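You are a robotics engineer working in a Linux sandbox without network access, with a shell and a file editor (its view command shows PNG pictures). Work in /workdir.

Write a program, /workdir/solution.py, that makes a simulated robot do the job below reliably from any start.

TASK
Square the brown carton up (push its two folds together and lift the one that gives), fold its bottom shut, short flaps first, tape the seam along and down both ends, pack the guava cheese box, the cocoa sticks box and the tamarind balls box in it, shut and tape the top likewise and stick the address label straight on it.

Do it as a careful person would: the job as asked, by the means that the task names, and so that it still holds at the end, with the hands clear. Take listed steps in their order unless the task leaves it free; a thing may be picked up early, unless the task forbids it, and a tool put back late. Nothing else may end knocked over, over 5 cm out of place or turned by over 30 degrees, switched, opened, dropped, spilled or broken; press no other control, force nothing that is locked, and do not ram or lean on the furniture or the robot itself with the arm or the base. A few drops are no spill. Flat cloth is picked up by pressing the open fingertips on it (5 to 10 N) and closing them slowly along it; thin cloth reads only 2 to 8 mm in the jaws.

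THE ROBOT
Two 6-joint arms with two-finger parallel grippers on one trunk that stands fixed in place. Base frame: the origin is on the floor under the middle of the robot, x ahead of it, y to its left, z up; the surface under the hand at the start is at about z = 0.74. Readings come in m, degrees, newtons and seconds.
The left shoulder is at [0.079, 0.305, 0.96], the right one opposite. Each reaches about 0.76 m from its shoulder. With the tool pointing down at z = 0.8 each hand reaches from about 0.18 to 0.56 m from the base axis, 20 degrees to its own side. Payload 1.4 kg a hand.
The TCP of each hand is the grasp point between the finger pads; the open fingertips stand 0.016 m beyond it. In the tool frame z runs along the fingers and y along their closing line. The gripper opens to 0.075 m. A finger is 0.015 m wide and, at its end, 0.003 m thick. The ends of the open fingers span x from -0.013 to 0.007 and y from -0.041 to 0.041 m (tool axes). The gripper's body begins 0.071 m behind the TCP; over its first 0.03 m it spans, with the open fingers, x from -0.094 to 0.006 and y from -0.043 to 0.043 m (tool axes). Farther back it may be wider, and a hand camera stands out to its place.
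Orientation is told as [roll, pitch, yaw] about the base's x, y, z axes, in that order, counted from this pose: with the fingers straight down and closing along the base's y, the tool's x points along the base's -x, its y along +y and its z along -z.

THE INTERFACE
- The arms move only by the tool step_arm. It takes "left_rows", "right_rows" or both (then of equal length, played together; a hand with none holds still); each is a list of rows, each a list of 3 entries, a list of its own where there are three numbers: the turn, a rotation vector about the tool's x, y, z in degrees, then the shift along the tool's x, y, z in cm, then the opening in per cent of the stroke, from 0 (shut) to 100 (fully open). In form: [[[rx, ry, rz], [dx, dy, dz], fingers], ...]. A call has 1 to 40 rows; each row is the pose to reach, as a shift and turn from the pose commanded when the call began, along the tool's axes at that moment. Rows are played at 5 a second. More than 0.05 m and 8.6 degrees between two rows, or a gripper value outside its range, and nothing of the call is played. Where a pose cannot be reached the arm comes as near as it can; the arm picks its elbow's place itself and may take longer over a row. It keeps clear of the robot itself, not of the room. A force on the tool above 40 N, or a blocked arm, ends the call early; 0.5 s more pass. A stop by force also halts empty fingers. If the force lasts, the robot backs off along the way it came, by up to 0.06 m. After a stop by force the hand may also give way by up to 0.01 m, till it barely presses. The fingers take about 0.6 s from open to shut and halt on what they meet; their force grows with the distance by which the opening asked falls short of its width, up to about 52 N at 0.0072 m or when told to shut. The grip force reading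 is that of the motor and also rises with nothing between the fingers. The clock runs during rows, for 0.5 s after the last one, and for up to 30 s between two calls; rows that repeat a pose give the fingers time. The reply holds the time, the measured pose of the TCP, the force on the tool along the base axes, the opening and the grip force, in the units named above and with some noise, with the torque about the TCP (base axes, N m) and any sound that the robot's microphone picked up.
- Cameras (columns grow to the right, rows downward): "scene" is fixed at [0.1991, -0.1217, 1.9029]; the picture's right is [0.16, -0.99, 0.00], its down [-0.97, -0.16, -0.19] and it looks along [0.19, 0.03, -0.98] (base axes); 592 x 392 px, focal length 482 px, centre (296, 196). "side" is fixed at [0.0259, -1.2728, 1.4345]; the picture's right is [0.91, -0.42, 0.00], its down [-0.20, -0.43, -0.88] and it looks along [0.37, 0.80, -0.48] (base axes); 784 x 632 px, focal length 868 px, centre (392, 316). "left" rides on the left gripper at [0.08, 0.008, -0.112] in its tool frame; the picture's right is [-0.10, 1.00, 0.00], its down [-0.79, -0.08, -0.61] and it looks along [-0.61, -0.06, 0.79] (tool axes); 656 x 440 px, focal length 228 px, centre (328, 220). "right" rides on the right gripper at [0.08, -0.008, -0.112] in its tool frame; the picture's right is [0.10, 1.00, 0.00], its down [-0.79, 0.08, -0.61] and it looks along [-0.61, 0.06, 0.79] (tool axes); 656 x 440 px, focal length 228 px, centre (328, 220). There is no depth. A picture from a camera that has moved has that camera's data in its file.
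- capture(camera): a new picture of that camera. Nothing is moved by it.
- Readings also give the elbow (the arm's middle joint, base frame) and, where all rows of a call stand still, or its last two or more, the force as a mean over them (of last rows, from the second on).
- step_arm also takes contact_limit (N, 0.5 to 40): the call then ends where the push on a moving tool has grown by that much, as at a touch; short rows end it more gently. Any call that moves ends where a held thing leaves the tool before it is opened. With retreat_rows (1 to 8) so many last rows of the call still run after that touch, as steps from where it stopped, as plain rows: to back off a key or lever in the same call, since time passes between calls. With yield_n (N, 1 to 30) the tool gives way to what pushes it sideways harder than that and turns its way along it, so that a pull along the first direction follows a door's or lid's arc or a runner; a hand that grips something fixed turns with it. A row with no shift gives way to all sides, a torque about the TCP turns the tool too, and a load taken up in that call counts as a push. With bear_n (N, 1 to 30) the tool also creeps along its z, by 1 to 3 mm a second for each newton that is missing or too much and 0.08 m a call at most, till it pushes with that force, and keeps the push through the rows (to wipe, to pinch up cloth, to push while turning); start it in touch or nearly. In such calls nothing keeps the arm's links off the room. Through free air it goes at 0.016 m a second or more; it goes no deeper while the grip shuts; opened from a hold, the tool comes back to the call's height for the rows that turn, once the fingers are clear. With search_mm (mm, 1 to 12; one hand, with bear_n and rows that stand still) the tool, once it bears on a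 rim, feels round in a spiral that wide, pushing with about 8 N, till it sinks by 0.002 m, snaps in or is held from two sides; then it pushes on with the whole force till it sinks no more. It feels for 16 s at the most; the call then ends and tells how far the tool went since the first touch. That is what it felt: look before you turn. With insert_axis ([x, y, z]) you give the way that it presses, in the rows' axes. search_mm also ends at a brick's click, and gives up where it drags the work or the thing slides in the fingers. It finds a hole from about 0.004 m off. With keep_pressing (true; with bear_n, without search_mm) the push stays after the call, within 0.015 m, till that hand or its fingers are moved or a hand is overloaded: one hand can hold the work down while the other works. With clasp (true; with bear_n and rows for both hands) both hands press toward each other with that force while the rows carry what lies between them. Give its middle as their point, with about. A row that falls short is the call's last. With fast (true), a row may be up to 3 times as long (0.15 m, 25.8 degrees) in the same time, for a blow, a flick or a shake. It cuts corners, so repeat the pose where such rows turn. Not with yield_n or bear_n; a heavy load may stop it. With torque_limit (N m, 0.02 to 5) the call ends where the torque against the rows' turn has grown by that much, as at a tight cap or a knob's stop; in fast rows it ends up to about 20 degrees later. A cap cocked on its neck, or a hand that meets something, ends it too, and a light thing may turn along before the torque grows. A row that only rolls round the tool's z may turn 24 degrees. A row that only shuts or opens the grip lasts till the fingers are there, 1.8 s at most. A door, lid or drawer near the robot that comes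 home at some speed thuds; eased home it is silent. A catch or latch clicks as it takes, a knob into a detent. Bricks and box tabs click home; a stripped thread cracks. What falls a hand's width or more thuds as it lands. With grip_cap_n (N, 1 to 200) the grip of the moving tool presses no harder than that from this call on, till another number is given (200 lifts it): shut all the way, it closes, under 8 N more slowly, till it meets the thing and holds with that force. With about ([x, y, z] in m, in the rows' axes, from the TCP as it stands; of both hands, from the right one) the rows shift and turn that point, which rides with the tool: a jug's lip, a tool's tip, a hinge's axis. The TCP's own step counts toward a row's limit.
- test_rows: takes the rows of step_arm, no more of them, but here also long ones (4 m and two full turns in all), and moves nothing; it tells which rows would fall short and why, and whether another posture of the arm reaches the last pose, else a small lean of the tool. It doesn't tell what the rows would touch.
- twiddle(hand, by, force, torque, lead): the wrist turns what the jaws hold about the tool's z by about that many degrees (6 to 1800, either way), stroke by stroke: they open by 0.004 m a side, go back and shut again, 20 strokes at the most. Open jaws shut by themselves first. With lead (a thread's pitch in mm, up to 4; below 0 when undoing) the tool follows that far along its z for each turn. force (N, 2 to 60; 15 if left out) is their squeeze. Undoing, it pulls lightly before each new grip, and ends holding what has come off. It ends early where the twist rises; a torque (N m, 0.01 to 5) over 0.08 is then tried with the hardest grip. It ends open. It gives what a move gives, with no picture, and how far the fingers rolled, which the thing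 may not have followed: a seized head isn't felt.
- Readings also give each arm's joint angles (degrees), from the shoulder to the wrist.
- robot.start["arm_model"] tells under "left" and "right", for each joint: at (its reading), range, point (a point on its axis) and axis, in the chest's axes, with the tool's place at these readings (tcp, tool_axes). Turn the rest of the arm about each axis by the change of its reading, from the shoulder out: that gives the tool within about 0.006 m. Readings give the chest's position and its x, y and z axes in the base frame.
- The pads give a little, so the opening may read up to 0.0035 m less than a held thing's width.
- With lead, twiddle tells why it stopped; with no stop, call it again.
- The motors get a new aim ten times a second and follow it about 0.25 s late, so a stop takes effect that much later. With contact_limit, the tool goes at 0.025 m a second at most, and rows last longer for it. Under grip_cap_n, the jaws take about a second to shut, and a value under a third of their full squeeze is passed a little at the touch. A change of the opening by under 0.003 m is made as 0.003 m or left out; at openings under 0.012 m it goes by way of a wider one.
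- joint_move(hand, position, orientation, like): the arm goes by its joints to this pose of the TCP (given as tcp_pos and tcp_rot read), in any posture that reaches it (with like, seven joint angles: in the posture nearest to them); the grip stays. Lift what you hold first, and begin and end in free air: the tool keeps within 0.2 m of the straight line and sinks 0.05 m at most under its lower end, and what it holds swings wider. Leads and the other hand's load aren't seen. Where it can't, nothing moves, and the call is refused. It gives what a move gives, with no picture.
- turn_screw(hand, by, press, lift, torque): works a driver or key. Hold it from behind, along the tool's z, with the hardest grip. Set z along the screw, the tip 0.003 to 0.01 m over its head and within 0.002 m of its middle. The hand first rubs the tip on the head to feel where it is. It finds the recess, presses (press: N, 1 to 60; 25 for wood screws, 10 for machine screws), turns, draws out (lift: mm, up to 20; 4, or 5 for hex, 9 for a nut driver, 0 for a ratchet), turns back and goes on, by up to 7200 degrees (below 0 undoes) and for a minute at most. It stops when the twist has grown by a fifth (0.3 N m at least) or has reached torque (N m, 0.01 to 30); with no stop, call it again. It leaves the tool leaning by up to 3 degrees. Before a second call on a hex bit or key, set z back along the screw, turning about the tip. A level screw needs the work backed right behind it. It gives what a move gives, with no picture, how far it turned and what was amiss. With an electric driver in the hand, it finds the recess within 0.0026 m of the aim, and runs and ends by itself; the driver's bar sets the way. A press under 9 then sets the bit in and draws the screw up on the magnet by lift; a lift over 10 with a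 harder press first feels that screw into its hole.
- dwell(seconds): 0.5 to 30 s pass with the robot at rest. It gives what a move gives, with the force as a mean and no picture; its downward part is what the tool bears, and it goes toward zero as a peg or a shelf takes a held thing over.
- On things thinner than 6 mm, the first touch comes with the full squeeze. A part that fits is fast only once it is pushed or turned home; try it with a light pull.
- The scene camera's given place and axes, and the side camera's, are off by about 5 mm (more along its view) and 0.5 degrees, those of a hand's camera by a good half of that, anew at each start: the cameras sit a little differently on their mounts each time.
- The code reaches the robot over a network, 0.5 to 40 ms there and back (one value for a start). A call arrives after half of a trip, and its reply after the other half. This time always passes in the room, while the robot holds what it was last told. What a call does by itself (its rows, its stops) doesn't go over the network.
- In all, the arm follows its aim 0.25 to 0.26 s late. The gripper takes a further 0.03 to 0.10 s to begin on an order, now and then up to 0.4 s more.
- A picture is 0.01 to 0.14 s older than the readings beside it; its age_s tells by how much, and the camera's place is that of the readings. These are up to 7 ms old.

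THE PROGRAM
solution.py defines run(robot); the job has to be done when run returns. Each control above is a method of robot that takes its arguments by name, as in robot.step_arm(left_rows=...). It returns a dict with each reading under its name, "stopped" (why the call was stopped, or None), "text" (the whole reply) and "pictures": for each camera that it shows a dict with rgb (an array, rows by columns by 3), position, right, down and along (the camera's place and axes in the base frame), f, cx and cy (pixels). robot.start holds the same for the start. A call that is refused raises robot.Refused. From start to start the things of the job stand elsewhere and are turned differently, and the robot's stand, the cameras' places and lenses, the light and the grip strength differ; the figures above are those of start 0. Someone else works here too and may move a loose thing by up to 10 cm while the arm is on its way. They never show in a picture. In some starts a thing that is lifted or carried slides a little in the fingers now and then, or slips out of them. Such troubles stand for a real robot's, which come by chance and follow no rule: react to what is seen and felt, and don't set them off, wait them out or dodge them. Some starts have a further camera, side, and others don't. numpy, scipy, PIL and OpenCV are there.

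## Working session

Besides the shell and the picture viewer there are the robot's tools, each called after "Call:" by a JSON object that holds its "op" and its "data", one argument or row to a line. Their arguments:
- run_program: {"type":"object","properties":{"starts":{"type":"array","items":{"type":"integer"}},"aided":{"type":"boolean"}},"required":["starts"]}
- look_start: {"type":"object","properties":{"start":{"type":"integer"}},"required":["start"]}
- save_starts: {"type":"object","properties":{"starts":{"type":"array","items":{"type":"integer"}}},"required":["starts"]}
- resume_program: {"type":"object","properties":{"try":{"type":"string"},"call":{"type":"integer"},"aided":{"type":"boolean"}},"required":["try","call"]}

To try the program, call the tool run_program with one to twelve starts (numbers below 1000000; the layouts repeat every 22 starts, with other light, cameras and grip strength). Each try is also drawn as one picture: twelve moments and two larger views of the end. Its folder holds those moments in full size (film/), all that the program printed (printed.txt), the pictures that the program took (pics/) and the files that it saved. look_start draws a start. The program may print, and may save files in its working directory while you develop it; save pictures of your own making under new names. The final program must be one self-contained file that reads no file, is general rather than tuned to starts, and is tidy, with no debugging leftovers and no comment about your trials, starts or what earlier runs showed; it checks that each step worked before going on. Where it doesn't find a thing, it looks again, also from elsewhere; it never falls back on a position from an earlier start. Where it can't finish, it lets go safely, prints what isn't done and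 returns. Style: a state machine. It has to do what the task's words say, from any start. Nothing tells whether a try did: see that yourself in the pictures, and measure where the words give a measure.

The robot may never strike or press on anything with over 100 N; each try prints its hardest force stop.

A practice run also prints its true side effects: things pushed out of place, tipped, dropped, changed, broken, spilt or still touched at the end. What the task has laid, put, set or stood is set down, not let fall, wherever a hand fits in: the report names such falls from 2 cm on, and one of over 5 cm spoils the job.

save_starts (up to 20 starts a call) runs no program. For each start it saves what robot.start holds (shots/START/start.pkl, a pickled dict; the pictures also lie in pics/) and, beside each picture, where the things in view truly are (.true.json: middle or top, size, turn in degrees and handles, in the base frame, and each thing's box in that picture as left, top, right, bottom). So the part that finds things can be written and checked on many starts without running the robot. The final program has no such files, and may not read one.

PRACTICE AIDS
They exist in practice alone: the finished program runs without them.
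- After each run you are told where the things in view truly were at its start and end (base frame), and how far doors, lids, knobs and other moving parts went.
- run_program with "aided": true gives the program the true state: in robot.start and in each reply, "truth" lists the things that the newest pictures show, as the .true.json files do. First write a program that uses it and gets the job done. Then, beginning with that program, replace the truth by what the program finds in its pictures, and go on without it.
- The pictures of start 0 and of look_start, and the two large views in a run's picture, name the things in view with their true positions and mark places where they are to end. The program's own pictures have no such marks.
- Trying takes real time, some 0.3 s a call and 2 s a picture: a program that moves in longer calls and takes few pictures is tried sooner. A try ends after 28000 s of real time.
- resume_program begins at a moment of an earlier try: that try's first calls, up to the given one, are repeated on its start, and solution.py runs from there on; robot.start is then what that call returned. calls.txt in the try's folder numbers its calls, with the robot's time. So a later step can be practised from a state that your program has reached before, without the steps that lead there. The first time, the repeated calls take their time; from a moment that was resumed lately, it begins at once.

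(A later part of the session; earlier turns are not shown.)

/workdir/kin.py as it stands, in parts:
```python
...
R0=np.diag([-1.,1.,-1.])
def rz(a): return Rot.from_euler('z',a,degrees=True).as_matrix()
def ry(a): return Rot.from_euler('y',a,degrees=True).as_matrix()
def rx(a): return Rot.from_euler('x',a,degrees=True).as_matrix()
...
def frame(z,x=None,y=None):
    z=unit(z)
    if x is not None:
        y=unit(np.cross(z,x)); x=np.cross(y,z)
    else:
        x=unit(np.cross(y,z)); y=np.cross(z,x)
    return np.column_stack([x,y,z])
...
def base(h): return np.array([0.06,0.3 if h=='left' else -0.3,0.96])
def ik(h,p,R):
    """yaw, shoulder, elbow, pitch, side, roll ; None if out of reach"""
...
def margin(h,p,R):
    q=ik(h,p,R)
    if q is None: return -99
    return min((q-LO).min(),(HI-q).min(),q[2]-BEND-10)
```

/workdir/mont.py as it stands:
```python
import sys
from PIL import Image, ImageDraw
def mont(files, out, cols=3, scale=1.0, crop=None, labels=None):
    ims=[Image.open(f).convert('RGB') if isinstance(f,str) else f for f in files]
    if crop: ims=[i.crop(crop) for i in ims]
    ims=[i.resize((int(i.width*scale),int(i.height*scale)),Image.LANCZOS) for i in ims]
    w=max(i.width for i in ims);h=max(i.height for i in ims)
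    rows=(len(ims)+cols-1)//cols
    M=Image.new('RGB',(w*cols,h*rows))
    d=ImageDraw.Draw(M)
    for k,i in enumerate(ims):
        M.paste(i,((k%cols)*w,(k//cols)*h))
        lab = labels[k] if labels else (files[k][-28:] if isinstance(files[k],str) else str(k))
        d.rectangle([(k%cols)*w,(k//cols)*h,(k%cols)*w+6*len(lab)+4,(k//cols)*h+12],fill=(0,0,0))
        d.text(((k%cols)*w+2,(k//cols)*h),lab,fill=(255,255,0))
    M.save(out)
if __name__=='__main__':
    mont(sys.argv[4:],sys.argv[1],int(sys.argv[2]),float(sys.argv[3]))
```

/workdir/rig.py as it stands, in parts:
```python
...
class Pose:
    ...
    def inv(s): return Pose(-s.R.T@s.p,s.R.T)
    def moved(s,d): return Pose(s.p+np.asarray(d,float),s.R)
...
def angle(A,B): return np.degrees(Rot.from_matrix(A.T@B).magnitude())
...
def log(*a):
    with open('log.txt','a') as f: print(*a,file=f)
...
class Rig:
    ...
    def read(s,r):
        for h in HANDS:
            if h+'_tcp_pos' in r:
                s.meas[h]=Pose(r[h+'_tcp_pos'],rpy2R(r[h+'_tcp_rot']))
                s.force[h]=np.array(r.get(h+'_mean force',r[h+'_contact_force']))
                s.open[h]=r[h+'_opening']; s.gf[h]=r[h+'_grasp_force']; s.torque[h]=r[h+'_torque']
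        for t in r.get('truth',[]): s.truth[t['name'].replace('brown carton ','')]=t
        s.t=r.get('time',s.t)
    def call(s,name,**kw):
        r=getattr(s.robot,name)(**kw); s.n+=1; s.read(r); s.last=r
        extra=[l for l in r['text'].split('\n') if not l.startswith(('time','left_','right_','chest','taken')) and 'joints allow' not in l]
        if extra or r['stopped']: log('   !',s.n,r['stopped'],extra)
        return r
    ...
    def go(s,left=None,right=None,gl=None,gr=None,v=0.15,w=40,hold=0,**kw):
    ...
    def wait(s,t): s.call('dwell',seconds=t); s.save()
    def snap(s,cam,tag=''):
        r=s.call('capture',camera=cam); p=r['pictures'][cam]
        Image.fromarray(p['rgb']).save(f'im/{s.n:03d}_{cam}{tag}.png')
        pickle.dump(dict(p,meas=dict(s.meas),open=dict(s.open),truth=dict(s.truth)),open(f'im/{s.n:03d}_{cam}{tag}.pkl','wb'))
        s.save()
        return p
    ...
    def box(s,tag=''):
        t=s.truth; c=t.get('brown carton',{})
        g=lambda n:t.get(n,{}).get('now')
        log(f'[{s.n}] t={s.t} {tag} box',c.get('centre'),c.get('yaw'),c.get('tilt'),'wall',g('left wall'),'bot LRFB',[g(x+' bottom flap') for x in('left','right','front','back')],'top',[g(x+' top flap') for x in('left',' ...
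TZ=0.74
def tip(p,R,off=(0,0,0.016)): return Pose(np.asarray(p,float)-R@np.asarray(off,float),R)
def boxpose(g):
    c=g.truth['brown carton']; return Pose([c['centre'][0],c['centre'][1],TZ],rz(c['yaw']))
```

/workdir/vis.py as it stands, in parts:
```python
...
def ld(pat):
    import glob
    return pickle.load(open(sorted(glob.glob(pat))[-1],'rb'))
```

```bash
cd /workdir; sed -i "s/'chest','taken'))/'chest','taken','stops so'))/" rig.py; cat >> rig.py <<'EOF'
def down(yaw): return rz(yaw)@R0
def near(a,ref,period=180): return (a-ref+period/2)%period-period/2+ref
def shift_box(g,h,name,xy,yaw):
    t=g.truth[name]; c=np.array(t['centre']); b=np.degrees(np.arctan2(*(c-base(h))[1::-1]))
    R=down(near(t['yaw'],b)); k='gl' if h=='left' else 'gr'
    g.go(**{h:[Pose(c+[0,0,0.1],R),Pose(c+[0,0,0.006],R)],k:100})
    g.go(**{k:0},hold=5,grip_cap_n=12)
    d=np.r_[xy,c[2]]
    g.go(**{h:[Pose(c+[0,0,0.1],R),Pose(d+[0,0,0.1],down(yaw)),Pose(d+[0,0,0.006],down(yaw))]})
    g.go(**{k:100},hold=2,grip_cap_n=200)
    g.go(**{h:Pose(d+[0,0,0.1],down(yaw))})
def drag(g,h,xy,yaw):
    B=boxpose(g); y0=g.truth['brown carton']['yaw']; c=B@[0.07,0,0.012]
    a=near(y0,np.degrees(np.arctan2(*(c-base(h))[1::-1]))-(yaw-y0)/2,90)
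    g.go(**{h:[tip(c+[0,0,0.05],down(a)),tip(c+[0,0,-0.003],down(a))]})
    g.go(**{h:tip([*xy,c[2]-0.003],down(a+yaw-y0))},v=0.05,w=15)
    g.go(**{h:g.cmd[h].moved([0,0,0.08])})
EOF
cat > exp.py <<'EOF'
from rig import *
def run(robot):
    g=Rig(robot)
    shift_box(g,'left','tamarind balls box',[0.32,0.36],0)
    drag(g,'right',[0.37,-0.13],-80); g.box()
    def st(tag):
        t=g.truth;B=boxpose(g)
        log(tag,'wall',t['left wall']['now'],'tilt',t['brown carton']['tilt'],'Fl',(B.R.T@g.force['left']).round(0),'Fr',(B.R.T@g.force['right']).round(0),'tipL',(B.inv()@(g.meas['left']@[0,0,0.016])).round(3),'tipR',(B.inv()@(g.meas['right']@[0,0,0.016])).round(3),'defl',round(angle(g.meas['right'].R,g.cmd['right'].R)))
        return t['left wall']['now']
    for lt,rt,zl,zr in ((45,50,0.002,0.0075),(45,50,0.002,0.0095),(45,50,0.004,0.0055),(10,20,-0.002,0.003)):
        B=boxpose(g); log('config',lt,rt,zl,zr)
        def LR(t): return B.R@ry(-t)@rz(90)@R0
        def RR(t): return B.R@ry(t)@rx(10)@rz(90)@R0
        g.go(left=tip(B@[-0.125,0,0.06],LR(lt)),right=tip(B@[0.27,0,0.06],RR(rt)),gl=0,gr=0)
        g.go(left=tip(B@[-0.115,0,zl],LR(lt)),right=tip(B@[0.258,0,zr],RR(rt)),v=0.05)
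        ok=False
        for x,z in ((0.235,0),(0.225,0),(0.215,0),(0.2,0),(0.185,0),(0.185,0.01),(0.17,0.02),(0.16,0.04)):
            g.go(right=tip(B@[x,0,zr+z],RR(rt)),v=0.03)
            if x==0.225: g.snap('left');g.snap('right')
            if st(f'{x} {z}')>8: ok=True;break
        g.snap('side')
        if ok: break
        g.go(right=[tip(B@[0.2,0,0.01],RR(rt)),tip(B@[0.262,0,0.01],RR(rt))],v=0.05)
        g.go(left=tip(B@[-0.135,0,0.06],LR(lt)),right=tip(B@[0.27,0,0.06],RR(rt)))
    if not ok: return
    for a in (50,65,80,90,100):
        r=0.13
        g.go(right=tip(B@[0.098+r*np.cos(np.radians(a)),0,r*np.sin(np.radians(a))],RR(35)),v=0.04); st(str(a))
    g.snap('side')
    g.go(right=g.cmd['right'].moved(B.R@[0.10,0,0.02]),v=0.05); g.snap('side');g.box()
    g.wait(10);g.snap('side');g.box()
EOF
```

```text
(no output)
```

Call:
{"op": "run_program", "data": {
  "starts": [9],
  "aided": true
}}

```text
start 9: the program ran to its end; ended at 96 s after 68 calls; force stops 9, the hardest at 43 N; side effects: parcel tamarind was dropped, not set down; tamarind balls box was let fall 7 cm into its place; picture: runs/007_start9/film.png
truly, at the start (base frame, m): brown carton middle [0.376, -0.155, 0.742], turned -66.0 degrees; guava cheese box middle [0.503, 0.315, 0.756], turned -63.0 degrees; brown carton inside top [0.335, -0.173, 0.813], turned -66.0 degrees; cocoa sticks box middle [0.562, 0.018, 0.758], turned 149.0 degrees; tamarind balls box middle [0.306, 0.098, 0.759], turned -104.0 degrees; address label middle [0.537, 0.18, 0.815], turned -87.0 degrees; brown carton left bottom flap middle [0.286, -0.157, 0.748], turned to 0.0 degrees (shut 90.0, open 0.0); brown carton left wall middle [0.362, -0.123, 0.748], turned to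 2.0 degrees (shut 90.0, open 0.0); brown carton front bottom flap middle [0.297, -0.19, 0.742], turned to 0.0 degrees (shut 90.0, open 0.0); brown carton left top flap middle [0.437, -0.089, 0.748], turned to 0.0 degrees (shut 90.0, open 0.0); brown carton front top flap middle [0.455, -0.12, 0.742], turned to 0.0 degrees (shut 90.0, open 0.0); brown carton back bottom flap middle [0.354, -0.318, 0.751], turned to 0.0 degrees (shut 90.0, open 0.0); brown carton back wall middle [0.433, -0.283, 0.751], turned to 178.0 degrees (shut 90.0, open 0.0); label feeder middle [0.574, 0.182, 0.777], turned -87.0 degrees; brown carton right bottom flap middle [0.372, -0.349, 0.744], turned to -0.0 degrees (shut 90.0, open 0.0); brown carton back top flap middle [0.512, -0.248, 0.751], turned to 0.0 degrees (shut 90.0, open 0.0)
truly, at the end (base frame, m): brown carton middle [0.283, 0.147, 0.742], turned -78.0 degrees; guava cheese box middle [0.503, 0.315, 0.756], turned -63.0 degrees; brown carton inside top [0.239, 0.137, 0.813], turned -78.0 degrees; cocoa sticks box middle [0.562, 0.018, 0.758], turned 149.0 degrees; tamarind balls box middle [0.282, 0.287, 0.759], turned -169.0 degrees; address label middle [0.537, 0.18, 0.815], turned -87.0 degrees; brown carton left wall middle [0.275, 0.181, 0.748], turned to 2.0 degrees (shut 90.0, open 0.0); brown carton left top flap middle [0.356, 0.199, 0.748], turned to 0.1 degrees (shut 90.0, open 0.0); brown carton right wall middle [0.32, -0.024, 0.744], turned to 2.0 degrees (shut 90.0, open 0.0); brown carton left bottom flap middle [0.195, 0.164, 0.748], turned to 0.0 degrees (shut 90.0, open 0.0); brown carton right top flap middle [0.401, -0.006, 0.744], turned to 0.1 degrees (shut 90.0, open 0.0); brown carton right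 bottom flap middle [0.24, -0.042, 0.744], turned to 0.1 degrees (shut 90.0, open 0.0); brown carton front top flap middle [0.367, 0.165, 0.742], turned to 0.0 degrees (shut 90.0, open 0.0); brown carton back wall middle [0.313, 0.01, 0.751], turned to 178.0 degrees (shut 90.0, open 0.0); brown carton front bottom flap middle [0.199, 0.129, 0.742], turned to 0.0 degrees (shut 90.0, open 0.0); brown carton back top flap middle [0.397, 0.029, 0.75], turned to 0.1 degrees (shut 90.0, open 0.0)
truly, parts that move: brown carton left bottom flap turns from 90 (shut) to 0 (open) degrees: 0 at the start, 0 to 0 on the way, 0 at the end; brown carton left wall turns from 90 (shut) to 0 (open) degrees: 2 at the start, 2 to 2.1 on the way, 2 at the end; brown carton front bottom flap turns from 90 (shut) to 0 (open) degrees: 0 at the start, 0 to 0 on the way, 0 at the end; brown carton left top flap turns from 90 (shut) to 0 (open) degrees: 0 at the start, 0 to 0.1 on the way, 0.1 at the end; brown carton front top flap turns from 90 (shut) to 0 (open) degrees: 0 at the start, 0 to 0 on the way, 0 at the end; brown carton back bottom flap turns from 90 (shut) to 0 (open) degrees: 0 at the start, 0 to 0.1 on the way, 0.1 at the end; brown carton back wall turns from 90 (shut) to 0 (open) degrees: 178 at the start, 178 to 178 on the way, 178 at the end; brown carton right bottom flap turns from 90 (shut) to 0 (open) degrees: -0 at the start, -0 to 0.1 on the way, 0.1 at the end
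```

```bash
cd /workdir; cut -c1-200 runs/007*/log.txt | head -60
```

```text
   ! 3 stopped in row 7 (left hand): the held thing left the tool; the commanded pose is now the measured one ['stopped in row 7 (left hand): the held thing left the tool; the commanded pose is now th
[8] t=20.4  box [0.351, -0.078, 0.742] -72.0 0 wall 2.0 bot LRFB [0.0, -0.0, 0.0, 0.0] top [0.0, -0.0, 0.0, 0.0]
config 45 50 0.002 0.0075
0.235 0 wall 2.0 tilt 2 Fl [-5. -0. 18.] Fr [13.  2. 11.] tipL [-0.09   0.003  0.029] tipR [0.244 0.002 0.015] defl 1
0.225 0 wall 2.0 tilt 2 Fl [-6. -0. 18.] Fr [18.  0. 14.] tipL [-0.089  0.004  0.029] tipR [0.241 0.001 0.014] defl 1
0.215 0 wall 2.0 tilt 2 Fl [-6. -1. 19.] Fr [24. -1. 20.] tipL [-0.089  0.004  0.029] tipR [0.239 0.    0.014] defl 3
0.2 0 wall 2.0 tilt 2 Fl [-6. -0. 16.] Fr [21. -0. 18.] tipL [-0.073  0.002  0.023] tipR [ 0.24  -0.002  0.014] defl 2
   ! 17 stopped in row 3 (right hand): the force on the tool passed its limit at 41 N (the readings are from after the stop); the commanded pose is now the measured one ['stopped in row 3 (right hand)
0.185 0 wall 2.0 tilt 2 Fl [-1.  0.  2.] Fr [ 2. -0.  4.] tipL [-0.065  0.002  0.027] tipR [0.244 0.002 0.016] defl 0
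0.185 0.01 wall 2.0 tilt 2 Fl [-2. -0.  2.] Fr [ 1. -1.  2.] tipL [-0.038  0.007  0.025] tipR [0.245 0.004 0.017] defl 0
0.17 0.02 wall 2.0 tilt 1 Fl [-1.  1.  3.] Fr [ 3.  3. -2.] tipL [-0.028  0.007  0.025] tipR [0.24  0.004 0.023] defl 0
0.16 0.04 wall 2.0 tilt 0 Fl [-0. -1.  2.] Fr [ 3.  3. -3.] tipL [-0.028  0.007  0.025] tipR [0.231 0.003 0.043] defl 0
config 45 50 0.002 0.0095
0.235 0 wall 2.0 tilt 0 Fl [-5. -1. 16.] Fr [19. -1. 15.] tipL [-0.091  0.005  0.036] tipR [ 0.241 -0.     0.01 ] defl 1
0.225 0 wall 2.0 tilt 0 Fl [-4. -1. 15.] Fr [24. -1. 19.] tipL [-0.091  0.005  0.035] tipR [ 0.239 -0.002  0.009] defl 3
   ! 30 stopped in row 2 (right hand): the force on the tool passed its limit at 43 N (the readings are from after the stop); the commanded pose is now the measured one ['stopped in row 2 (right hand)
0.215 0 wall 2.0 tilt 0 Fl [-1. -0.  3.] Fr [4. 0. 8.] tipL [-0.088  0.005  0.039] tipR [0.244 0.    0.01 ] defl 0
   ! 31 stopped in row 7 (right hand): the force on the tool passed its limit at 40 N (the readings are from after the stop); the commanded pose is now the measured one ['stopped in row 7 (right hand)
0.2 0 wall 2.0 tilt 0 Fl [ 0. -1.  1.] Fr [6. 1. 5.] tipL [-0.075  0.004  0.039] tipR [0.245 0.001 0.01 ] defl 0
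   ! 32 stopped in row 6 (right hand): the force on the tool passed its limit at 40 N (the readings are from after the stop); the commanded pose is now the measured one ['stopped in row 6 (right hand)
0.185 0 wall 2.0 tilt 0 Fl [ 0. -0. -1.] Fr [ 3. -1.  3.] tipL [-0.066  0.003  0.039] tipR [0.245 0.001 0.01 ] defl 0
0.185 0.01 wall 2.0 tilt 0 Fl [-0. -0. -1.] Fr [ 5.  4. -3.] tipL [-0.024  0.002  0.039] tipR [0.247 0.004 0.017] defl 1
0.17 0.02 wall 2.0 tilt 0 Fl [ 0.  1. -1.] Fr [ 4.  4. -4.] tipL [-0.016  0.002  0.039] tipR [0.239 0.008 0.026] defl 1
0.16 0.04 wall 2.0 tilt 0 Fl [ 1.  0. -0.] Fr [ 3.  5. -3.] tipL [-0.016  0.002  0.039] tipR [0.23  0.007 0.047] defl 0
config 45 50 0.004 0.0055
   ! 41 stopped in row 4 (right hand): the force on the tool passed its limit at 40 N (the readings are from after the stop); the commanded pose is now the measured one ['stopped in row 4 (right hand)
0.235 0 wall 2.0 tilt 0 Fl [-0.  0.  2.] Fr [1. 0. 3.] tipL [-0.081  0.007  0.039] tipR [ 0.247 -0.     0.011] defl 0
0.225 0 wall 2.0 tilt 0 Fl [-0.  1.  2.] Fr [21. -2. 20.] tipL [-0.072  0.006  0.039] tipR [ 0.243 -0.001  0.009] defl 2
   ! 45 stopped in row 2 (right hand): the force on the tool passed its limit at 40 N (the readings are from after the stop); the commanded pose is now the measured one ['stopped in row 2 (right hand)
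0.215 0 wall 2.0 tilt 0 Fl [-1.  0. -0.] Fr [3. 1. 3.] tipL [-0.065  0.006  0.039] tipR [0.246 0.    0.01 ] defl 0
   ! 46 stopped in row 5 (right hand): the force on the tool passed its limit at 40 N (the readings are from after the stop); the commanded pose is now the measured one ['stopped in row 5 (right hand)
0.2 0 wall 2.0 tilt 0 Fl [-0.  1.  0.] Fr [-0. -4.  4.] tipL [-0.058  0.005  0.039] tipR [ 0.246 -0.     0.01 ] defl 0
   ! 47 stopped in row 6 (right hand): the force on the tool passed its limit at 40 N (the readings are from after the stop); the commanded pose is now the measured one ['stopped in row 6 (right hand)
0.185 0 wall 2.0 tilt 0 Fl [ 0. -1. -0.] Fr [ 1. -3.  5.] tipL [-0.047  0.004  0.039] tipR [0.247 0.001 0.01 ] defl 0
0.185 0.01 wall 2.0 tilt 0 Fl [-0. -1.  0.] Fr [ 2.  4. -4.] tipL [-0.022  0.004  0.039] tipR [0.246 0.005 0.012] defl 1
0.17 0.02 wall 2.0 tilt 2 Fl [-0. -1. -1.] Fr [ 2.  4. -4.] tipL [-0.007  0.005  0.039] tipR [0.246 0.005 0.023] defl 1
0.16 0.04 wall 2.0 tilt 6 Fl [-0. -1. -0.] Fr [ 3.  5. -4.] tipL [0.002 0.004 0.039] tipR [0.245 0.005 0.043] defl 0
config 10 20 -0.002 0.003
0.235 0 wall 2.0 tilt 0 Fl [-1.  1.  3.] Fr [12. -2. 19.] tipL [-0.076  0.011  0.012] tipR [ 0.252 -0.004  0.002] defl 4
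0.225 0 wall 2.0 tilt 0 Fl [-1.  0.  2.] Fr [15. -5. 24.] tipL [-0.076  0.011  0.012] tipR [ 0.251 -0.005  0.001] defl 7
0.215 0 wall 2.0 tilt 0 Fl [-1.  1.  2.] Fr [18. -3. 28.] tipL [-0.076  0.011  0.012] tipR [ 0.251 -0.005  0.   ] defl 9
0.2 0 wall 2.0 tilt 0 Fl [-1. -1.  2.] Fr [21. -4. 32.] tipL [-0.076  0.011  0.012] tipR [ 0.249 -0.007 -0.001] defl 13
   ! 62 stopped in row 3 (right hand): the force on the tool passed its limit at 40 N (the readings are from after the stop); the commanded pose is now the measured one ['stopped in row 3 (right hand)
0.185 0 wall 2.0 tilt 0 Fl [-0.  0.  0.] Fr [-0.  1.  8.] tipL [-0.076  0.011  0.013] tipR [ 0.255 -0.004 -0.   ] defl 0
0.185 0.01 wall 2.0 tilt 0 Fl [-6.  1.  7.] Fr [21.  3. 11.] tipL [-0.07   0.01   0.012] tipR [ 0.244 -0.008  0.001] defl 13
0.17 0.02 wall 2.0 tilt 0 Fl [-9.  3. 16.] Fr [22. -5. -1.] tipL [-0.069  0.01   0.012] tipR [ 0.243 -0.008  0.006] defl 14
0.16 0.04 wall 2.1 tilt 3 Fl [-13.   3.  22.] Fr [23. -1. -6.] tipL [-0.069  0.01   0.013] tipR [ 0.242 -0.006  0.023] defl 16
```

```bash
cd /workdir; ls runs/007*/im/*.png | head -4; python3 mont.py tmp/a.png 3 0.8 $(ls runs/007*/im/*.png | head -3); python3 - <<'EOF'
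from vis import *
for n in (2,3,4,5,9,10,11):
    d=ld(f'runs/007*/st/{n}.pkl'); print(n,d['cmd']['left'],d['meas']['left'],d['open'],d['gf'],d['force']['left'])
EOF
```

```text
runs/007_start9/im/013_left.png
runs/007_start9/im/014_right.png
runs/007_start9/im/021_side.png
runs/007_start9/im/028_left.png
2 [0.306, 0.098, 0.765] [0.0, 0.0, -104.0] [0.3072, 0.1013, 0.7663] [-0.1, 0.2, -103.7] {'left': 0.0499, 'right': 0.0751} {'left': 9.1, 'right': 0.0} [-1.91  1.37  0.98]
3 [0.3083, 0.155, 0.8591] [-0.1, 0.3, -81.8] [0.3083, 0.155, 0.8591] [-0.1, 0.3, -81.8] {'left': 0.0274, 'right': 0.0751} {'left': 0.0, 'right': 0.3} [-0.2 -0.1 -0.4]
4 [0.3083, 0.155, 0.8591] [-0.1, 0.3, -81.8] [0.3082, 0.1547, 0.8591] [-0.1, 0.3, -81.8] {'left': 0.0751, 'right': 0.0751} {'left': 0.1, 'right': 0.1} [ 0.42 -0.27 -0.01]
5 [0.32, 0.36, 0.859] [-0.0, 0.0, 0.0] [0.3204, 0.3599, 0.8587] [-0.1, 0.1, -0.2] {'left': 0.0751, 'right': 0.0751} {'left': 0.0, 'right': 0.0} [-3.9  0.1 -1.5]
9 [0.3089, 0.0516, 0.8113] [-45.0, 0.0, 18.0] [0.3107, 0.0523, 0.8107] [-44.8, 0.0, 18.0] {'left': 0.0, 'right': 0.0} {'left': 42.0, 'right': 38.0} [ 0.6 -0.2  4. ]
10 [0.312, 0.0421, 0.7533] [-45.0, 0.0, 18.0] [0.3221, 0.0267, 0.7788] [-52.1, -0.1, 17.0] {'left': 0.0, 'right': 0.0} {'left': 41.8, 'right': 38.5} [-2.  6. 21.]
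11 [0.312, 0.0421, 0.7533] [-45.0, 0.0, 18.0] [0.3219, 0.0264, 0.7789] [-52.2, -0.1, 16.9] {'left': 0.0, 'right': 0.0} {'left': 42.3, 'right': 38.1} [-1.6  4.8 18.5]
```

View /workdir/tmp/a.png

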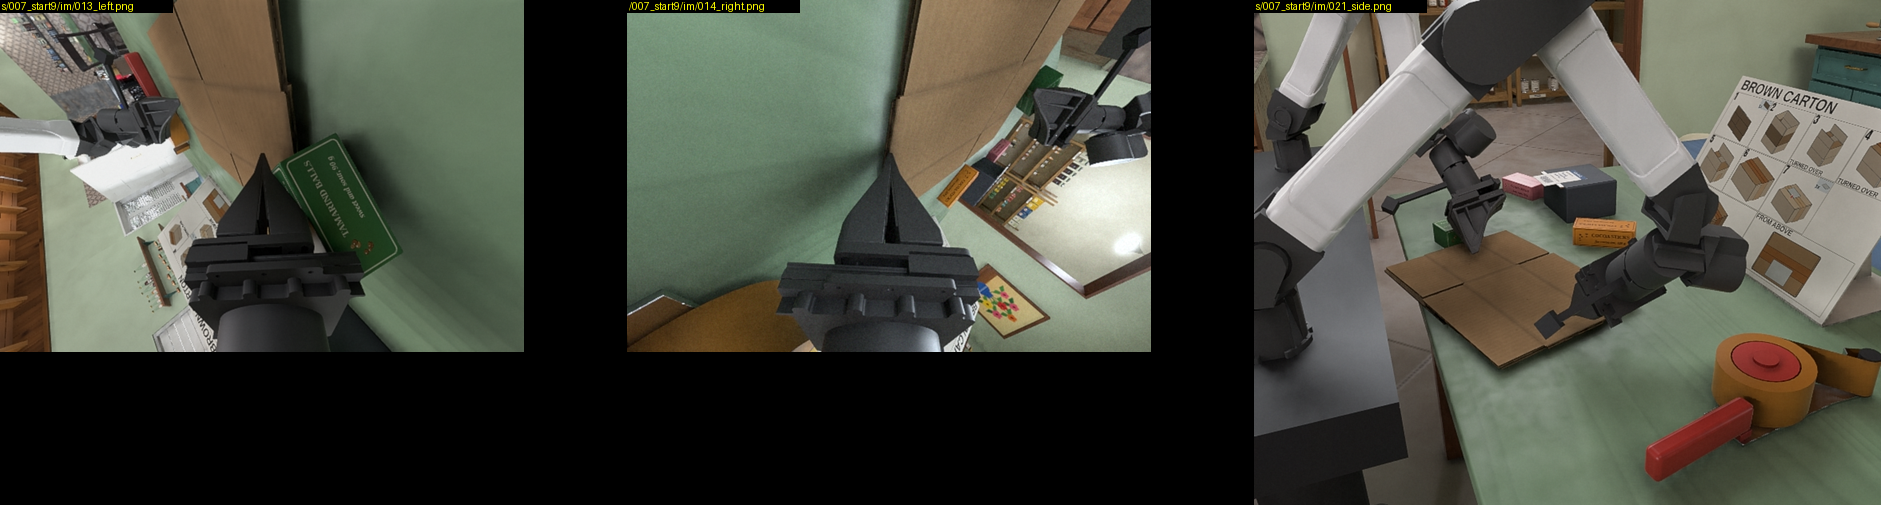

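```bash
cd /workdir; python3 - <<'EOF'
s=open('rig.py').read()
s=s.replace("""    g.go(**{h:[Pose(c+[0,0,0.1],R),Pose(d+[0,0,0.1],down(yaw)),Pose(d+[0,0,0.006],down(yaw))]})
""","""    if g.go(**{h:[Pose(c+[0,0,0.06],R),Pose(d+[0,0,0.06],down(yaw)),Pose(d+[0,0,0.006],down(yaw))]}):
        return shift_box(g,h,name,xy,yaw)
""")
s=s.replace("log('   !',s.n,r['stopped'],extra)","log('   !',s.n,[e[:150] for e in extra])")
open('rig.py','w').write(s)
s=open('exp.py').read()
s=s.replace("for x,z in ((0.235,0),(0.225,0),(0.215,0),(0.2,0),(0.185,0),(0.185,0.01),(0.17,0.02),(0.16,0.04)):","for x,z in ((0.23,0),(0.225,0.003),(0.215,0.008),(0.205,0.016),(0.19,0.03),(0.18,0.045)):")
s=s.replace("[0.37,-0.13]","[0.37,-0.15]")
open('exp.py','w').write(s)
EOF
```

```text
(no output)
```

Call:
{"op": "run_program", "data": {
  "starts": [9],
  "aided": true
}}

```text
start 9: the program ran to its end; ended at 78 s after 60 calls; force stops 0; side effects: none; picture: runs/008_start9/film.png
truly, at the start (base frame, m): brown carton middle [0.376, -0.155, 0.742], turned -66.0 degrees; guava cheese box middle [0.503, 0.315, 0.756], turned -63.0 degrees; brown carton inside top [0.335, -0.173, 0.813], turned -66.0 degrees; cocoa sticks box middle [0.562, 0.018, 0.758], turned 149.0 degrees; tamarind balls box middle [0.306, 0.098, 0.759], turned -104.0 degrees; address label middle [0.537, 0.18, 0.815], turned -87.0 degrees; brown carton left bottom flap middle [0.286, -0.157, 0.748], turned to 0.0 degrees (shut 90.0, open 0.0); brown carton left wall middle [0.362, -0.123, 0.748], turned to 2.0 degrees (shut 90.0, open 0.0); brown carton front bottom flap middle [0.297, -0.19, 0.742], turned to 0.0 degrees (shut 90.0, open 0.0); brown carton left top flap middle [0.437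, -0.089, 0.748], turned to 0.0 degrees (shut 90.0, open 0.0); brown carton front top flap middle [0.455, -0.12, 0.742], turned to 0.0 degrees (shut 90.0, open 0.0); brown carton back bottom flap middle [0.354, -0.318, 0.751], turned to 0.0 degrees (shut 90.0, open 0.0); brown carton back wall middle [0.433, -0.283, 0.751], turned to 178.0 degrees (shut 90.0, open 0.0); label feeder middle [0.574, 0.182, 0.777], turned -87.0 degrees; brown carton right bottom flap middle [0.372, -0.349, 0.744], turned to -0.0 degrees (shut 90.0, open 0.0); brown carton back top flap middle [0.512, -0.248, 0.751], turned to 0.0 degrees (shut 90.0, open 0.0)
truly, at the end (base frame, m): brown carton middle [0.349, -0.07, 0.742], turned -71.0 degrees; guava cheese box middle [0.503, 0.315, 0.756], turned -63.0 degrees; brown carton inside top [0.307, -0.085, 0.813], turned -71.0 degrees; cocoa sticks box middle [0.562, 0.018, 0.758], turned 149.0 degrees; tamarind balls box middle [0.316, 0.362, 0.759], turned -5.0 degrees; address label middle [0.537, 0.18, 0.815], turned -87.0 degrees; brown carton left wall middle [0.337, -0.037, 0.748], turned to 2.0 degrees (shut 90.0, open 0.0); brown carton right wall middle [0.406, -0.236, 0.744], turned to 2.0 degrees (shut 90.0, open 0.0); brown carton left bottom flap middle [0.259, -0.064, 0.748], turned to 0.0 degrees (shut 90.0, open 0.0); brown carton left top flap middle [0.415, -0.01, 0.748], turned to 0.0 degrees (shut 90.0, open 0.0); brown carton right bottom flap middle [0.328, -0.263, 0.744], turned to -0.0 degrees (shut 90.0, open 0.0); brown carton right top flap middle [0.484, -0.209, 0.744], turned to 0.0 degrees (shut 90.0, open 0.0); brown carton back wall middle [0.394, -0.203, 0.751], turned to 178.0 degrees (shut 90.0, open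 0.0); brown carton front bottom flap middle [0.267, -0.098, 0.742], turned to 0.0 degrees (shut 90.0, open 0.0); brown carton front top flap middle [0.43, -0.042, 0.742], turned to 0.0 degrees (shut 90.0, open 0.0); red tape gun middle [0.548, -0.46, 0.769], turned 15.0 degrees
truly, parts that move: brown carton left bottom flap turns from 90 (shut) to 0 (open) degrees: 0 at the start, 0 to 0 on the way, 0 at the end; brown carton left wall turns from 90 (shut) to 0 (open) degrees: 2 at the start, 2 to 2 on the way, 2 at the end; brown carton front bottom flap turns from 90 (shut) to 0 (open) degrees: 0 at the start, 0 to 0 on the way, 0 at the end; brown carton left top flap turns from 90 (shut) to 0 (open) degrees: 0 at the start, 0 to 0 on the way, 0 at the end; brown carton front top flap turns from 90 (shut) to 0 (open) degrees: 0 at the start, 0 to 0 on the way, 0 at the end; brown carton back bottom flap turns from 90 (shut) to 0 (open) degrees: 0 at the start, 0 to 0 on the way, 0 at the end; brown carton back wall turns from 90 (shut) to 0 (open) degrees: 178 at the start, 178 to 178 on the way, 178 at the end; brown carton right bottom flap turns from 90 (shut) to 0 (open) degrees: -0 at the start, -0 to -0 on the way, -0 at the end
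```

```bash
cd /workdir; cut -c1-200 runs/008*/log.txt | head -60
```

```text
[8] t=19.8  box [0.353, -0.096, 0.742] -73.0 0 wall 2.0 bot LRFB [0.0, -0.0, 0.0, 0.0] top [0.0, -0.0, 0.0, 0.0]
config 45 50 0.002 0.0075
0.23 0 wall 2.0 tilt 0 Fl [-4. -1.  7.] Fr [ 6. -1. 13.] tipL [-0.116 -0.001  0.004] tipR [0.227 0.003 0.023] defl 3
   ! 12 ['the right forearm leant on something, up to 4 N']
0.225 0.003 wall 2.0 tilt 0 Fl [-5. -2.  6.] Fr [ 8. -0. 10.] tipL [-0.116 -0.001  0.004] tipR [0.224 0.004 0.022] defl 3
0.215 0.008 wall 2.0 tilt 2 Fl [-4. -1.  6.] Fr [4. 2. 4.] tipL [-0.115 -0.001  0.004] tipR [0.215 0.004 0.02 ] defl 2
0.205 0.016 wall 2.0 tilt 0 Fl [-4. -1.  7.] Fr [ 4.  4. -2.] tipL [-0.113 -0.002  0.004] tipR [ 0.206 -0.     0.025] defl 1
0.19 0.03 wall 2.0 tilt 0 Fl [-5. -1.  6.] Fr [ 2. -0. -3.] tipL [-0.113 -0.002  0.004] tipR [ 0.192 -0.002  0.036] defl 0
0.18 0.045 wall 2.0 tilt 0 Fl [-5. -1.  6.] Fr [ 5.  4. -3.] tipL [-0.113 -0.002  0.004] tipR [ 0.184 -0.001  0.051] defl 1
config 45 50 0.002 0.0095
0.23 0 wall 2.0 tilt 0 Fl [-6. -1.  6.] Fr [12.  2.  6.] tipL [-0.112 -0.002  0.004] tipR [ 0.242 -0.     0.01 ] defl 2
0.225 0.003 wall 2.0 tilt 0 Fl [-5. -1.  6.] Fr [14.  2.  6.] tipL [-0.109 -0.002  0.004] tipR [0.242 0.    0.01 ] defl 2
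0.215 0.008 wall 2.0 tilt 0 Fl [-7. -1.  8.] Fr [16.  1.  5.] tipL [-0.109 -0.003  0.004] tipR [ 0.24 -0.    0.01] defl 5
0.205 0.016 wall 2.0 tilt 0 Fl [-7. -0.  9.] Fr [19. -0.  3.] tipL [-0.108 -0.003  0.004] tipR [ 0.24 -0.    0.01] defl 8
0.19 0.03 wall 2.0 tilt 0 Fl [-11.   2.  10.] Fr [17.  1. -3.] tipL [-0.108 -0.002  0.004] tipR [ 0.239 -0.003  0.012] defl 13
0.18 0.045 wall 2.0 tilt 2 Fl [-14.   3.  12.] Fr [18. -2. -1.] tipL [-0.108 -0.004  0.004] tipR [0.237 0.    0.023] defl 15
config 45 50 0.004 0.0055
0.23 0 wall 2.0 tilt 0 Fl [-2. -1.  4.] Fr [14. -1. 13.] tipL [-0.116 -0.002  0.005] tipR [0.242 0.001 0.009] defl 2
0.225 0.003 wall 2.0 tilt 0 Fl [-2. -0.  3.] Fr [14.  2. 11.] tipL [-0.112 -0.003  0.005] tipR [0.243 0.001 0.01 ] defl 2
0.215 0.008 wall 2.0 tilt 0 Fl [-4. -1.  4.] Fr [16.  1.  8.] tipL [-0.109 -0.003  0.004] tipR [0.241 0.001 0.01 ] defl 4
0.205 0.016 wall 2.0 tilt 0 Fl [-6.  1.  5.] Fr [19.  0.  6.] tipL [-0.108 -0.005  0.005] tipR [0.24 0.   0.01] defl 7
0.19 0.03 wall 2.0 tilt 0 Fl [-10.   2.   8.] Fr [18.  1. -1.] tipL [-0.108 -0.004  0.005] tipR [ 0.239 -0.001  0.01 ] defl 12
0.18 0.045 wall 2.0 tilt 2 Fl [-12.   3.  10.] Fr [21.  2. -1.] tipL [-0.108 -0.005  0.004] tipR [ 0.238 -0.     0.021] defl 15
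config 10 20 -0.002 0.003
0.23 0 wall 2.0 tilt 0 Fl [-3. -1.  3.] Fr [9. 2. 7.] tipL [-0.115 -0.001  0.001] tipR [0.249 0.001 0.002] defl 5
0.225 0.003 wall 2.0 tilt 0 Fl [-4. -2.  3.] Fr [6. 4. 2.] tipL [-0.109 -0.002  0.001] tipR [0.242 0.001 0.003] defl 3
0.215 0.008 wall 2.0 tilt 0 Fl [-3. -0.  5.] Fr [ 9.  3. -2.] tipL [-0.11  -0.001  0.001] tipR [ 0.241 -0.001  0.006] defl 5
0.205 0.016 wall 2.0 tilt 2 Fl [-3. -0.  5.] Fr [11.  4. -3.] tipL [-0.11  -0.002  0.001] tipR [0.24  0.001 0.014] defl 7
0.19 0.03 wall 2.0 tilt 4 Fl [-3.  1.  8.] Fr [14.  2. -3.] tipL [-0.109 -0.002  0.001] tipR [ 0.239 -0.001  0.025] defl 10
0.18 0.045 wall 2.0 tilt 6 Fl [-4.  1.  9.] Fr [16.  2. -0.] tipL [-0.11  -0.004  0.001] tipR [0.237 0.002 0.041] defl 12
```

```bash
cd /workdir; cat > exp.py <<'EOF'
from rig import *
def run(robot):
    g=Rig(robot)
    B=boxpose(g)
    e=np.radians(35)
    z=B.R@[0,np.cos(e),-np.sin(e)]
    best=max((1,-1),key=lambda s:margin('left',B@[0.07,-0.12,0.04],frame(z,y=[0,0,s])))
    R=frame(z,y=[0,0,best]); off=(0,-best*0.0375,0.016)
    log(best,ik('left',B@[0.07,-0.12,0.04],R))
    L=lambda y,zz:tip(B@[0.07,y,zz],R,off)
    def st(tag):
        log(tag,'Fl',(B.R.T@g.force['left']).round(0),'Fr',(B.R.T@g.force['right']).round(0),'tipL',(B.inv()@(g.meas['left']@off)).round(4)); g.box()
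    RR=B.R@rz(90)@R0
    RR=max((B.R@rz(90)@R0,B.R@rz(-90)@R0),key=lambda r:margin('right',B@[0.07,0.135,0.02],r))
    g.go(left=[g.cmd['left'].moved([0.05,0,-0.05]),L(-0.135,0.1)],right=[g.cmd['right'],tip(B@[0.07,0.14,0.06],RR)])
    g.go(left=L(-0.135,0.01),right=tip(B@[0.07,0.137,0.002],RR));st('a')
    for zz in (0.004,0,-0.004):
        g.go(left=L(-0.135,zz),v=0.03);st(zz)
    z0=(B.inv()@(g.meas['left']@off))[2]
    g.snap('left');g.snap('side')
    zc=z0+0.005
    g.go(left=L(-0.135,zc),v=0.03);st('up')
    zc+=z0+0.005-(B.inv()@(g.meas['left']@off))[2]
    for y in (-0.125,-0.115,-0.105,-0.09,-0.07,-0.05):
        g.go(left=L(y,zc),v=0.03);st(y);g.snap('left')
    g.snap('side')
    g.go(left=L(-0.135,zc),v=0.03);st('out');g.snap('left')
    g.wait(5);st('wait')
EOF
```

```text
(no output)
```

Call:
{"op": "run_program", "data": {
  "starts": [16],
  "aided": true
}}

```text
start 16: the program crashed; ended at 0 s after 0 calls; force stops 0; side effects: none; picture: runs/009_start16/film.png
truly, at the start (base frame, m): guava cheese box middle [0.27, 0.143, 0.756], turned 119.0 degrees; brown carton inside top [0.491, -0.139, 0.813], turned -172.0 degrees; cocoa sticks box middle [0.549, 0.016, 0.758], turned 34.0 degrees; tamarind balls box middle [0.315, -0.01, 0.759], turned -165.0 degrees; address label middle [0.493, 0.14, 0.815], turned -90.0 degrees; brown carton back wall middle [0.359, -0.203, 0.751], turned to 178.0 degrees (shut 90.0, open 0.0); brown carton right wall middle [0.324, -0.208, 0.744], turned to 2.0 degrees (shut 90.0, open 0.0); brown carton back top flap middle [0.371, -0.289, 0.751], turned to 0.0 degrees (shut 90.0, open 0.0); brown carton right top flap middle [0.336, -0.29, 0.744], turned to -0.0 degrees (shut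 90.0, open 0.0); brown carton back bottom flap middle [0.347, -0.118, 0.751], turned to 0.0 degrees (shut 90.0, open 0.0); brown carton right bottom flap middle [0.312, -0.127, 0.744], turned to -0.0 degrees (shut 90.0, open 0.0); brown carton front top flap middle [0.509, -0.269, 0.742], turned to 0.0 degrees (shut 90.0, open 0.0); brown carton front bottom flap middle [0.485, -0.098, 0.742], turned to 0.0 degrees (shut 90.0, open 0.0); brown carton left wall middle [0.532, -0.179, 0.748], turned to 2.0 degrees (shut 90.0, open 0.0); brown carton left top flap middle [0.544, -0.26, 0.748], turned to 0.0 degrees (shut 90.0, open 0.0); brown carton left bottom flap middle [0.52, -0.097, 0.748], turned to 0.0 degrees (shut 90.0, open 0.0)
truly, at the end (base frame, m): guava cheese box middle [0.27, 0.143, 0.756], turned 119.0 degrees; brown carton inside top [0.491, -0.139, 0.813], turned -172.0 degrees; cocoa sticks box middle [0.549, 0.016, 0.758], turned 34.0 degrees; tamarind balls box middle [0.315, -0.01, 0.759], turned -165.0 degrees; address label middle [0.493, 0.14, 0.815], turned -90.0 degrees; brown carton back wall middle [0.359, -0.203, 0.751], turned to 178.0 degrees (shut 90.0, open 0.0); brown carton right wall middle [0.324, -0.208, 0.744], turned to 2.0 degrees (shut 90.0, open 0.0); brown carton back top flap middle [0.371, -0.289, 0.751], turned to 0.0 degrees (shut 90.0, open 0.0); brown carton right top flap middle [0.336, -0.29, 0.744], turned to -0.0 degrees (shut 90.0, open 0.0); brown carton back bottom flap middle [0.347, -0.118, 0.751], turned to 0.0 degrees (shut 90.0, open 0.0); brown carton right bottom flap middle [0.312, -0.127, 0.744], turned to -0.0 degrees (shut 90.0, open 0.0); brown carton front top flap middle [0.509, -0.269, 0.742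], turned to 0.0 degrees (shut 90.0, open 0.0); brown carton front bottom flap middle [0.485, -0.098, 0.742], turned to 0.0 degrees (shut 90.0, open 0.0); brown carton left wall middle [0.532, -0.179, 0.748], turned to 2.0 degrees (shut 90.0, open 0.0); brown carton left top flap middle [0.544, -0.26, 0.748], turned to 0.0 degrees (shut 90.0, open 0.0); brown carton left bottom flap middle [0.52, -0.097, 0.748], turned to 0.0 degrees (shut 90.0, open 0.0)
truly, parts that move: brown carton back wall turns from 90 (shut) to 0 (open) degrees: 178 at the start, 178 to 178 on the way, 178 at the end; brown carton right wall turns from 90 (shut) to 0 (open) degrees: 2 at the start, 2 to 2 on the way, 2 at the end; brown carton back top flap turns from 90 (shut) to 0 (open) degrees: 0 at the start, 0 to 0 on the way, 0 at the end; brown carton right top flap turns from 90 (shut) to 0 (open) degrees: -0 at the start, -0 to -0 on the way, -0 at the end; brown carton back bottom flap turns from 90 (shut) to 0 (open) degrees: 0 at the start, 0 to 0 on the way, 0 at the end; brown carton right bottom flap turns from 90 (shut) to 0 (open) degrees: -0 at the start, -0 to -0 on the way, -0 at the end; brown carton front top flap turns from 90 (shut) to 0 (open) degrees: 0 at the start, 0 to 0 on the way, 0 at the end; brown carton front bottom flap turns from 90 (shut) to 0 (open) degrees: 0 at the start, 0 to 0 on the way, 0 at the end
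Traceback (most recent call last):
  File "solution.py", line 5, in run
    exp.run(robot)
    ~~~~~~~^^^^^^^
  File "/workdir/exp.py", line 4, in run
    B=boxpose(g)
  File "/workdir/rig.py", line 104, in boxpose
    c=g.truth['brown carton']; return Pose([c['centre'][0],c['centre'][1],TZ],rz(c['yaw']))
      ~~~~~~~^^^^^^^^^^^^^^^^
KeyError: 'brown carton'
```

```bash
cd /workdir; cut -c1-200 runs/009*/log.txt | head -60; python3 mont.py tmp/a.png 3 0.8 $(ls runs/009*/im/*.png | sed -n '1p;2p;5p;7p;8p;9p')
```

```text
cut: 'runs/009*/log.txt': No such file or directory
ls: cannot access 'runs/009*/im/*.png': No such file or directory
Traceback (most recent call last):
  File "/workdir/mont.py", line 18, in <module>
    mont(sys.argv[4:],sys.argv[1],int(sys.argv[2]),float(sys.argv[3]))
    ~~~~^^^^^^^^^^^^^^^^^^^^^^^^^^^^^^^^^^^^^^^^^^^^^^^^^^^^^^^^^^^^^^
  File "/workdir/mont.py", line 7, in mont
    w=max(i.width for i in ims);h=max(i.height for i in ims)
ValueError: max() iterable argument is empty
```

View /workdir/tmp/a.png

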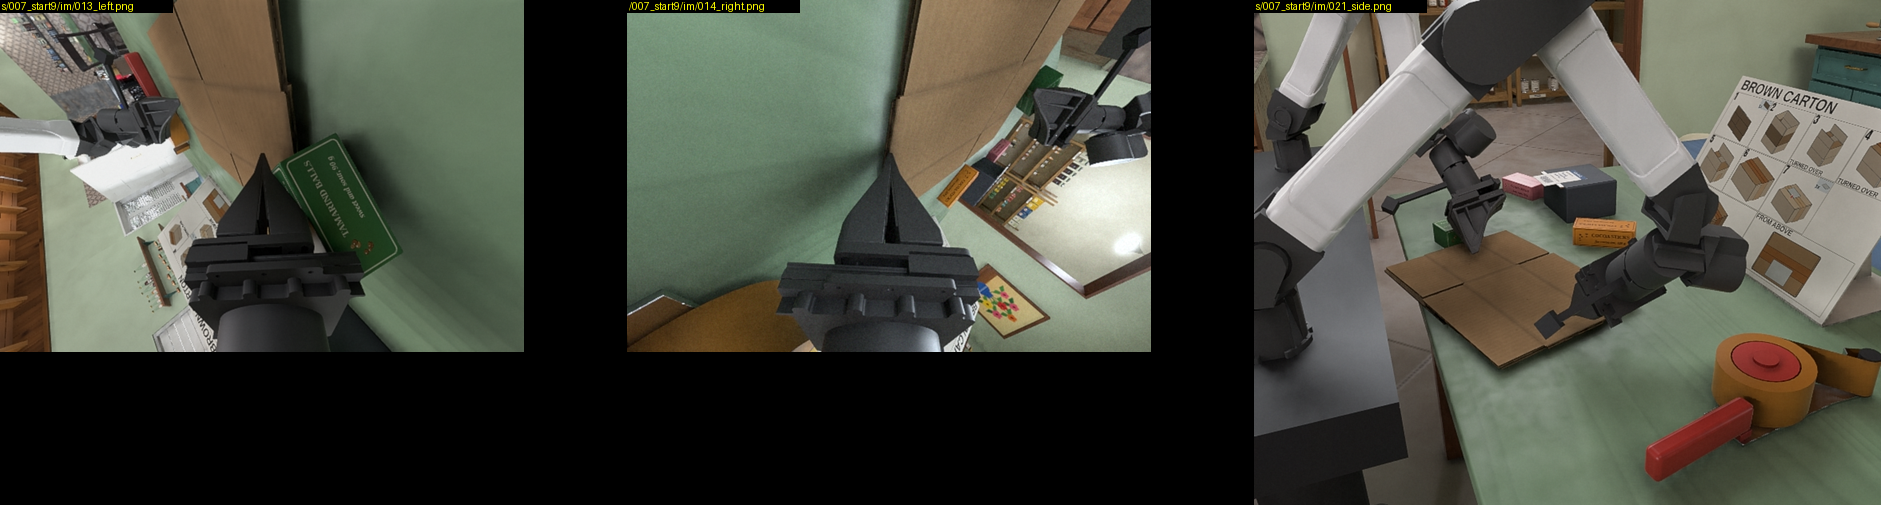

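```bash
cd /workdir; python3 - <<'EOF'
s=open('rig.py').read()
s=s.replace("""        for t in r.get('truth',[]): s.truth[t['name'].replace('brown carton ','')]=t
""","""        if 'truth' in r:
            new={t['name'].replace('brown carton ',''):t for t in r['truth']}
            if 'brown carton' not in new and 'front top flap' in new and 'front bottom flap' in new:
                c=(np.array(new['front top flap']['pivot'])+new['front bottom flap']['pivot'])/2; a=new['front top flap']['axis']
                new['brown carton']={'centre':c.round(4).tolist(),'yaw':round(float(np.degrees(np.arctan2(a[1],a[0]))),1),'tilt':None}
            for k,t in s.truth.items():
                if k not in new and 'now' not in t: new[k]=dict(t,old=True)
            s.truth=new
""")
s=s.replace("'wall',g('left wall')","'wall',[g(x+' wall') for x in ('left','right','back')]")
open('rig.py','w').write(s)
EOF
```

```text
(no output)
```

Call:
{"op": "run_program", "data": {
  "starts": [16],
  "aided": true
}}

```text
start 16: the program ran to its end; ended at 26 s after 24 calls; force stops 0; side effects: parcel back bottom is still touched; parcel front bottom is still touched; picture: runs/010_start16/film.png
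truly, at the start (base frame, m): guava cheese box middle [0.27, 0.143, 0.756], turned 119.0 degrees; brown carton inside top [0.491, -0.139, 0.813], turned -172.0 degrees; cocoa sticks box middle [0.549, 0.016, 0.758], turned 34.0 degrees; tamarind balls box middle [0.315, -0.01, 0.759], turned -165.0 degrees; address label middle [0.493, 0.14, 0.815], turned -90.0 degrees; brown carton back wall middle [0.359, -0.203, 0.751], turned to 178.0 degrees (shut 90.0, open 0.0); brown carton right wall middle [0.324, -0.208, 0.744], turned to 2.0 degrees (shut 90.0, open 0.0); brown carton back top flap middle [0.371, -0.289, 0.751], turned to 0.0 degrees (shut 90.0, open 0.0); brown carton right top flap middle [0.336, -0.29, 0.744], turned to -0.0 degrees (shut 90.0, open 0.0); brown carton back bottom flap middle [0.347, -0.118, 0.751], turned to 0.0 degrees (shut 90.0, open 0.0); brown carton right bottom flap middle [0.312, -0.127, 0.744], turned to -0.0 degrees (shut 90.0, open 0.0); brown carton front top flap middle [0.509, -0.269, 0.742], turned to 0.0 degrees (shut 90.0, open 0.0); brown carton front bottom flap middle [0.485, -0.098, 0.742], turned to 0.0 degrees (shut 90.0, open 0.0); brown carton left wall middle [0.532, -0.179, 0.748], turned to 2.0 degrees (shut 90.0, open 0.0); brown carton left top flap middle [0.544, -0.26, 0.748], turned to 0.0 degrees (shut 90.0, open 0.0); brown carton left bottom flap middle [0.52, -0.097, 0.748], turned to 0.0 degrees (shut 90.0, open 0.0)
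truly, at the end (base frame, m): guava cheese box middle [0.27, 0.143, 0.756], turned 119.0 degrees; brown carton inside top [0.492, -0.114, 0.815], turned -175.0 degrees; cocoa sticks box middle [0.549, 0.016, 0.758], turned 35.0 degrees; tamarind balls box middle [0.315, -0.01, 0.759], turned -165.0 degrees; address label middle [0.493, 0.14, 0.815], turned -90.0 degrees; brown carton back bottom flap middle [0.349, -0.083, 0.759], turned to -2.5 degrees (shut 90.0, open 0.0); brown carton right bottom flap middle [0.314, -0.09, 0.748], turned to -0.0 degrees (shut 90.0, open 0.0); brown carton front bottom flap middle [0.488, -0.071, 0.742], turned to -1.5 degrees (shut 90.0, open 0.0); brown carton front top flap middle [0.503, -0.243, 0.742], turned to 0.6 degrees (shut 90.0, open 0.0); brown carton back wall middle [0.356, -0.169, 0.756], turned to 175.8 degrees (shut 90.0, open 0.0); brown carton back top flap middle [0.364, -0.255, 0.755], turned to 0.0 degrees (shut 90.0, open 0.0); brown carton left bottom flap middle [0.524, -0.072, 0.752], turned to 0.0 degrees (shut 90.0, open 0.0); brown carton left top flap middle [0.538, -0.237, 0.75], turned to -0.1 degrees (shut 90.0, open 0.0); brown carton right wall middle [0.321, -0.172, 0.747], turned to 4.2 degrees (shut 90.0, open 0.0); brown carton right top flap middle [0.328, -0.254, 0.747], turned to 0.5 degrees (shut 90.0, open 0.0); brown carton left wall middle [0.531, -0.154, 0.751], turned to 4.2 degrees (shut 90.0, open 0.0)
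truly, parts that move: brown carton back wall turns from 90 (shut) to 0 (open) degrees: 178 at the start, 175.7 to 178 on the way, 175.8 at the end; brown carton right wall turns from 90 (shut) to 0 (open) degrees: 2 at the start, 2 to 4.3 on the way, 4.2 at the end; brown carton back top flap turns from 90 (shut) to 0 (open) degrees: 0 at the start, 0 to 0.4 on the way, 0 at the end; brown carton right top flap turns from 90 (shut) to 0 (open) degrees: -0 at the start, -0 to 0.5 on the way, 0.5 at the end; brown carton back bottom flap turns from 90 (shut) to 0 (open) degrees: 0 at the start, -11.3 to 0 on the way, -2.5 at the end; brown carton right bottom flap turns from 90 (shut) to 0 (open) degrees: -0 at the start, -0 to -0 on the way, -0 at the end; brown carton front top flap turns from 90 (shut) to 0 (open) degrees: 0 at the start, 0 to 0.6 on the way, 0.6 at the end; brown carton front bottom flap turns from 90 (shut) to 0 (open) degrees: 0 at the start, -1.5 to 0 on the way, -1.5 at the end
```

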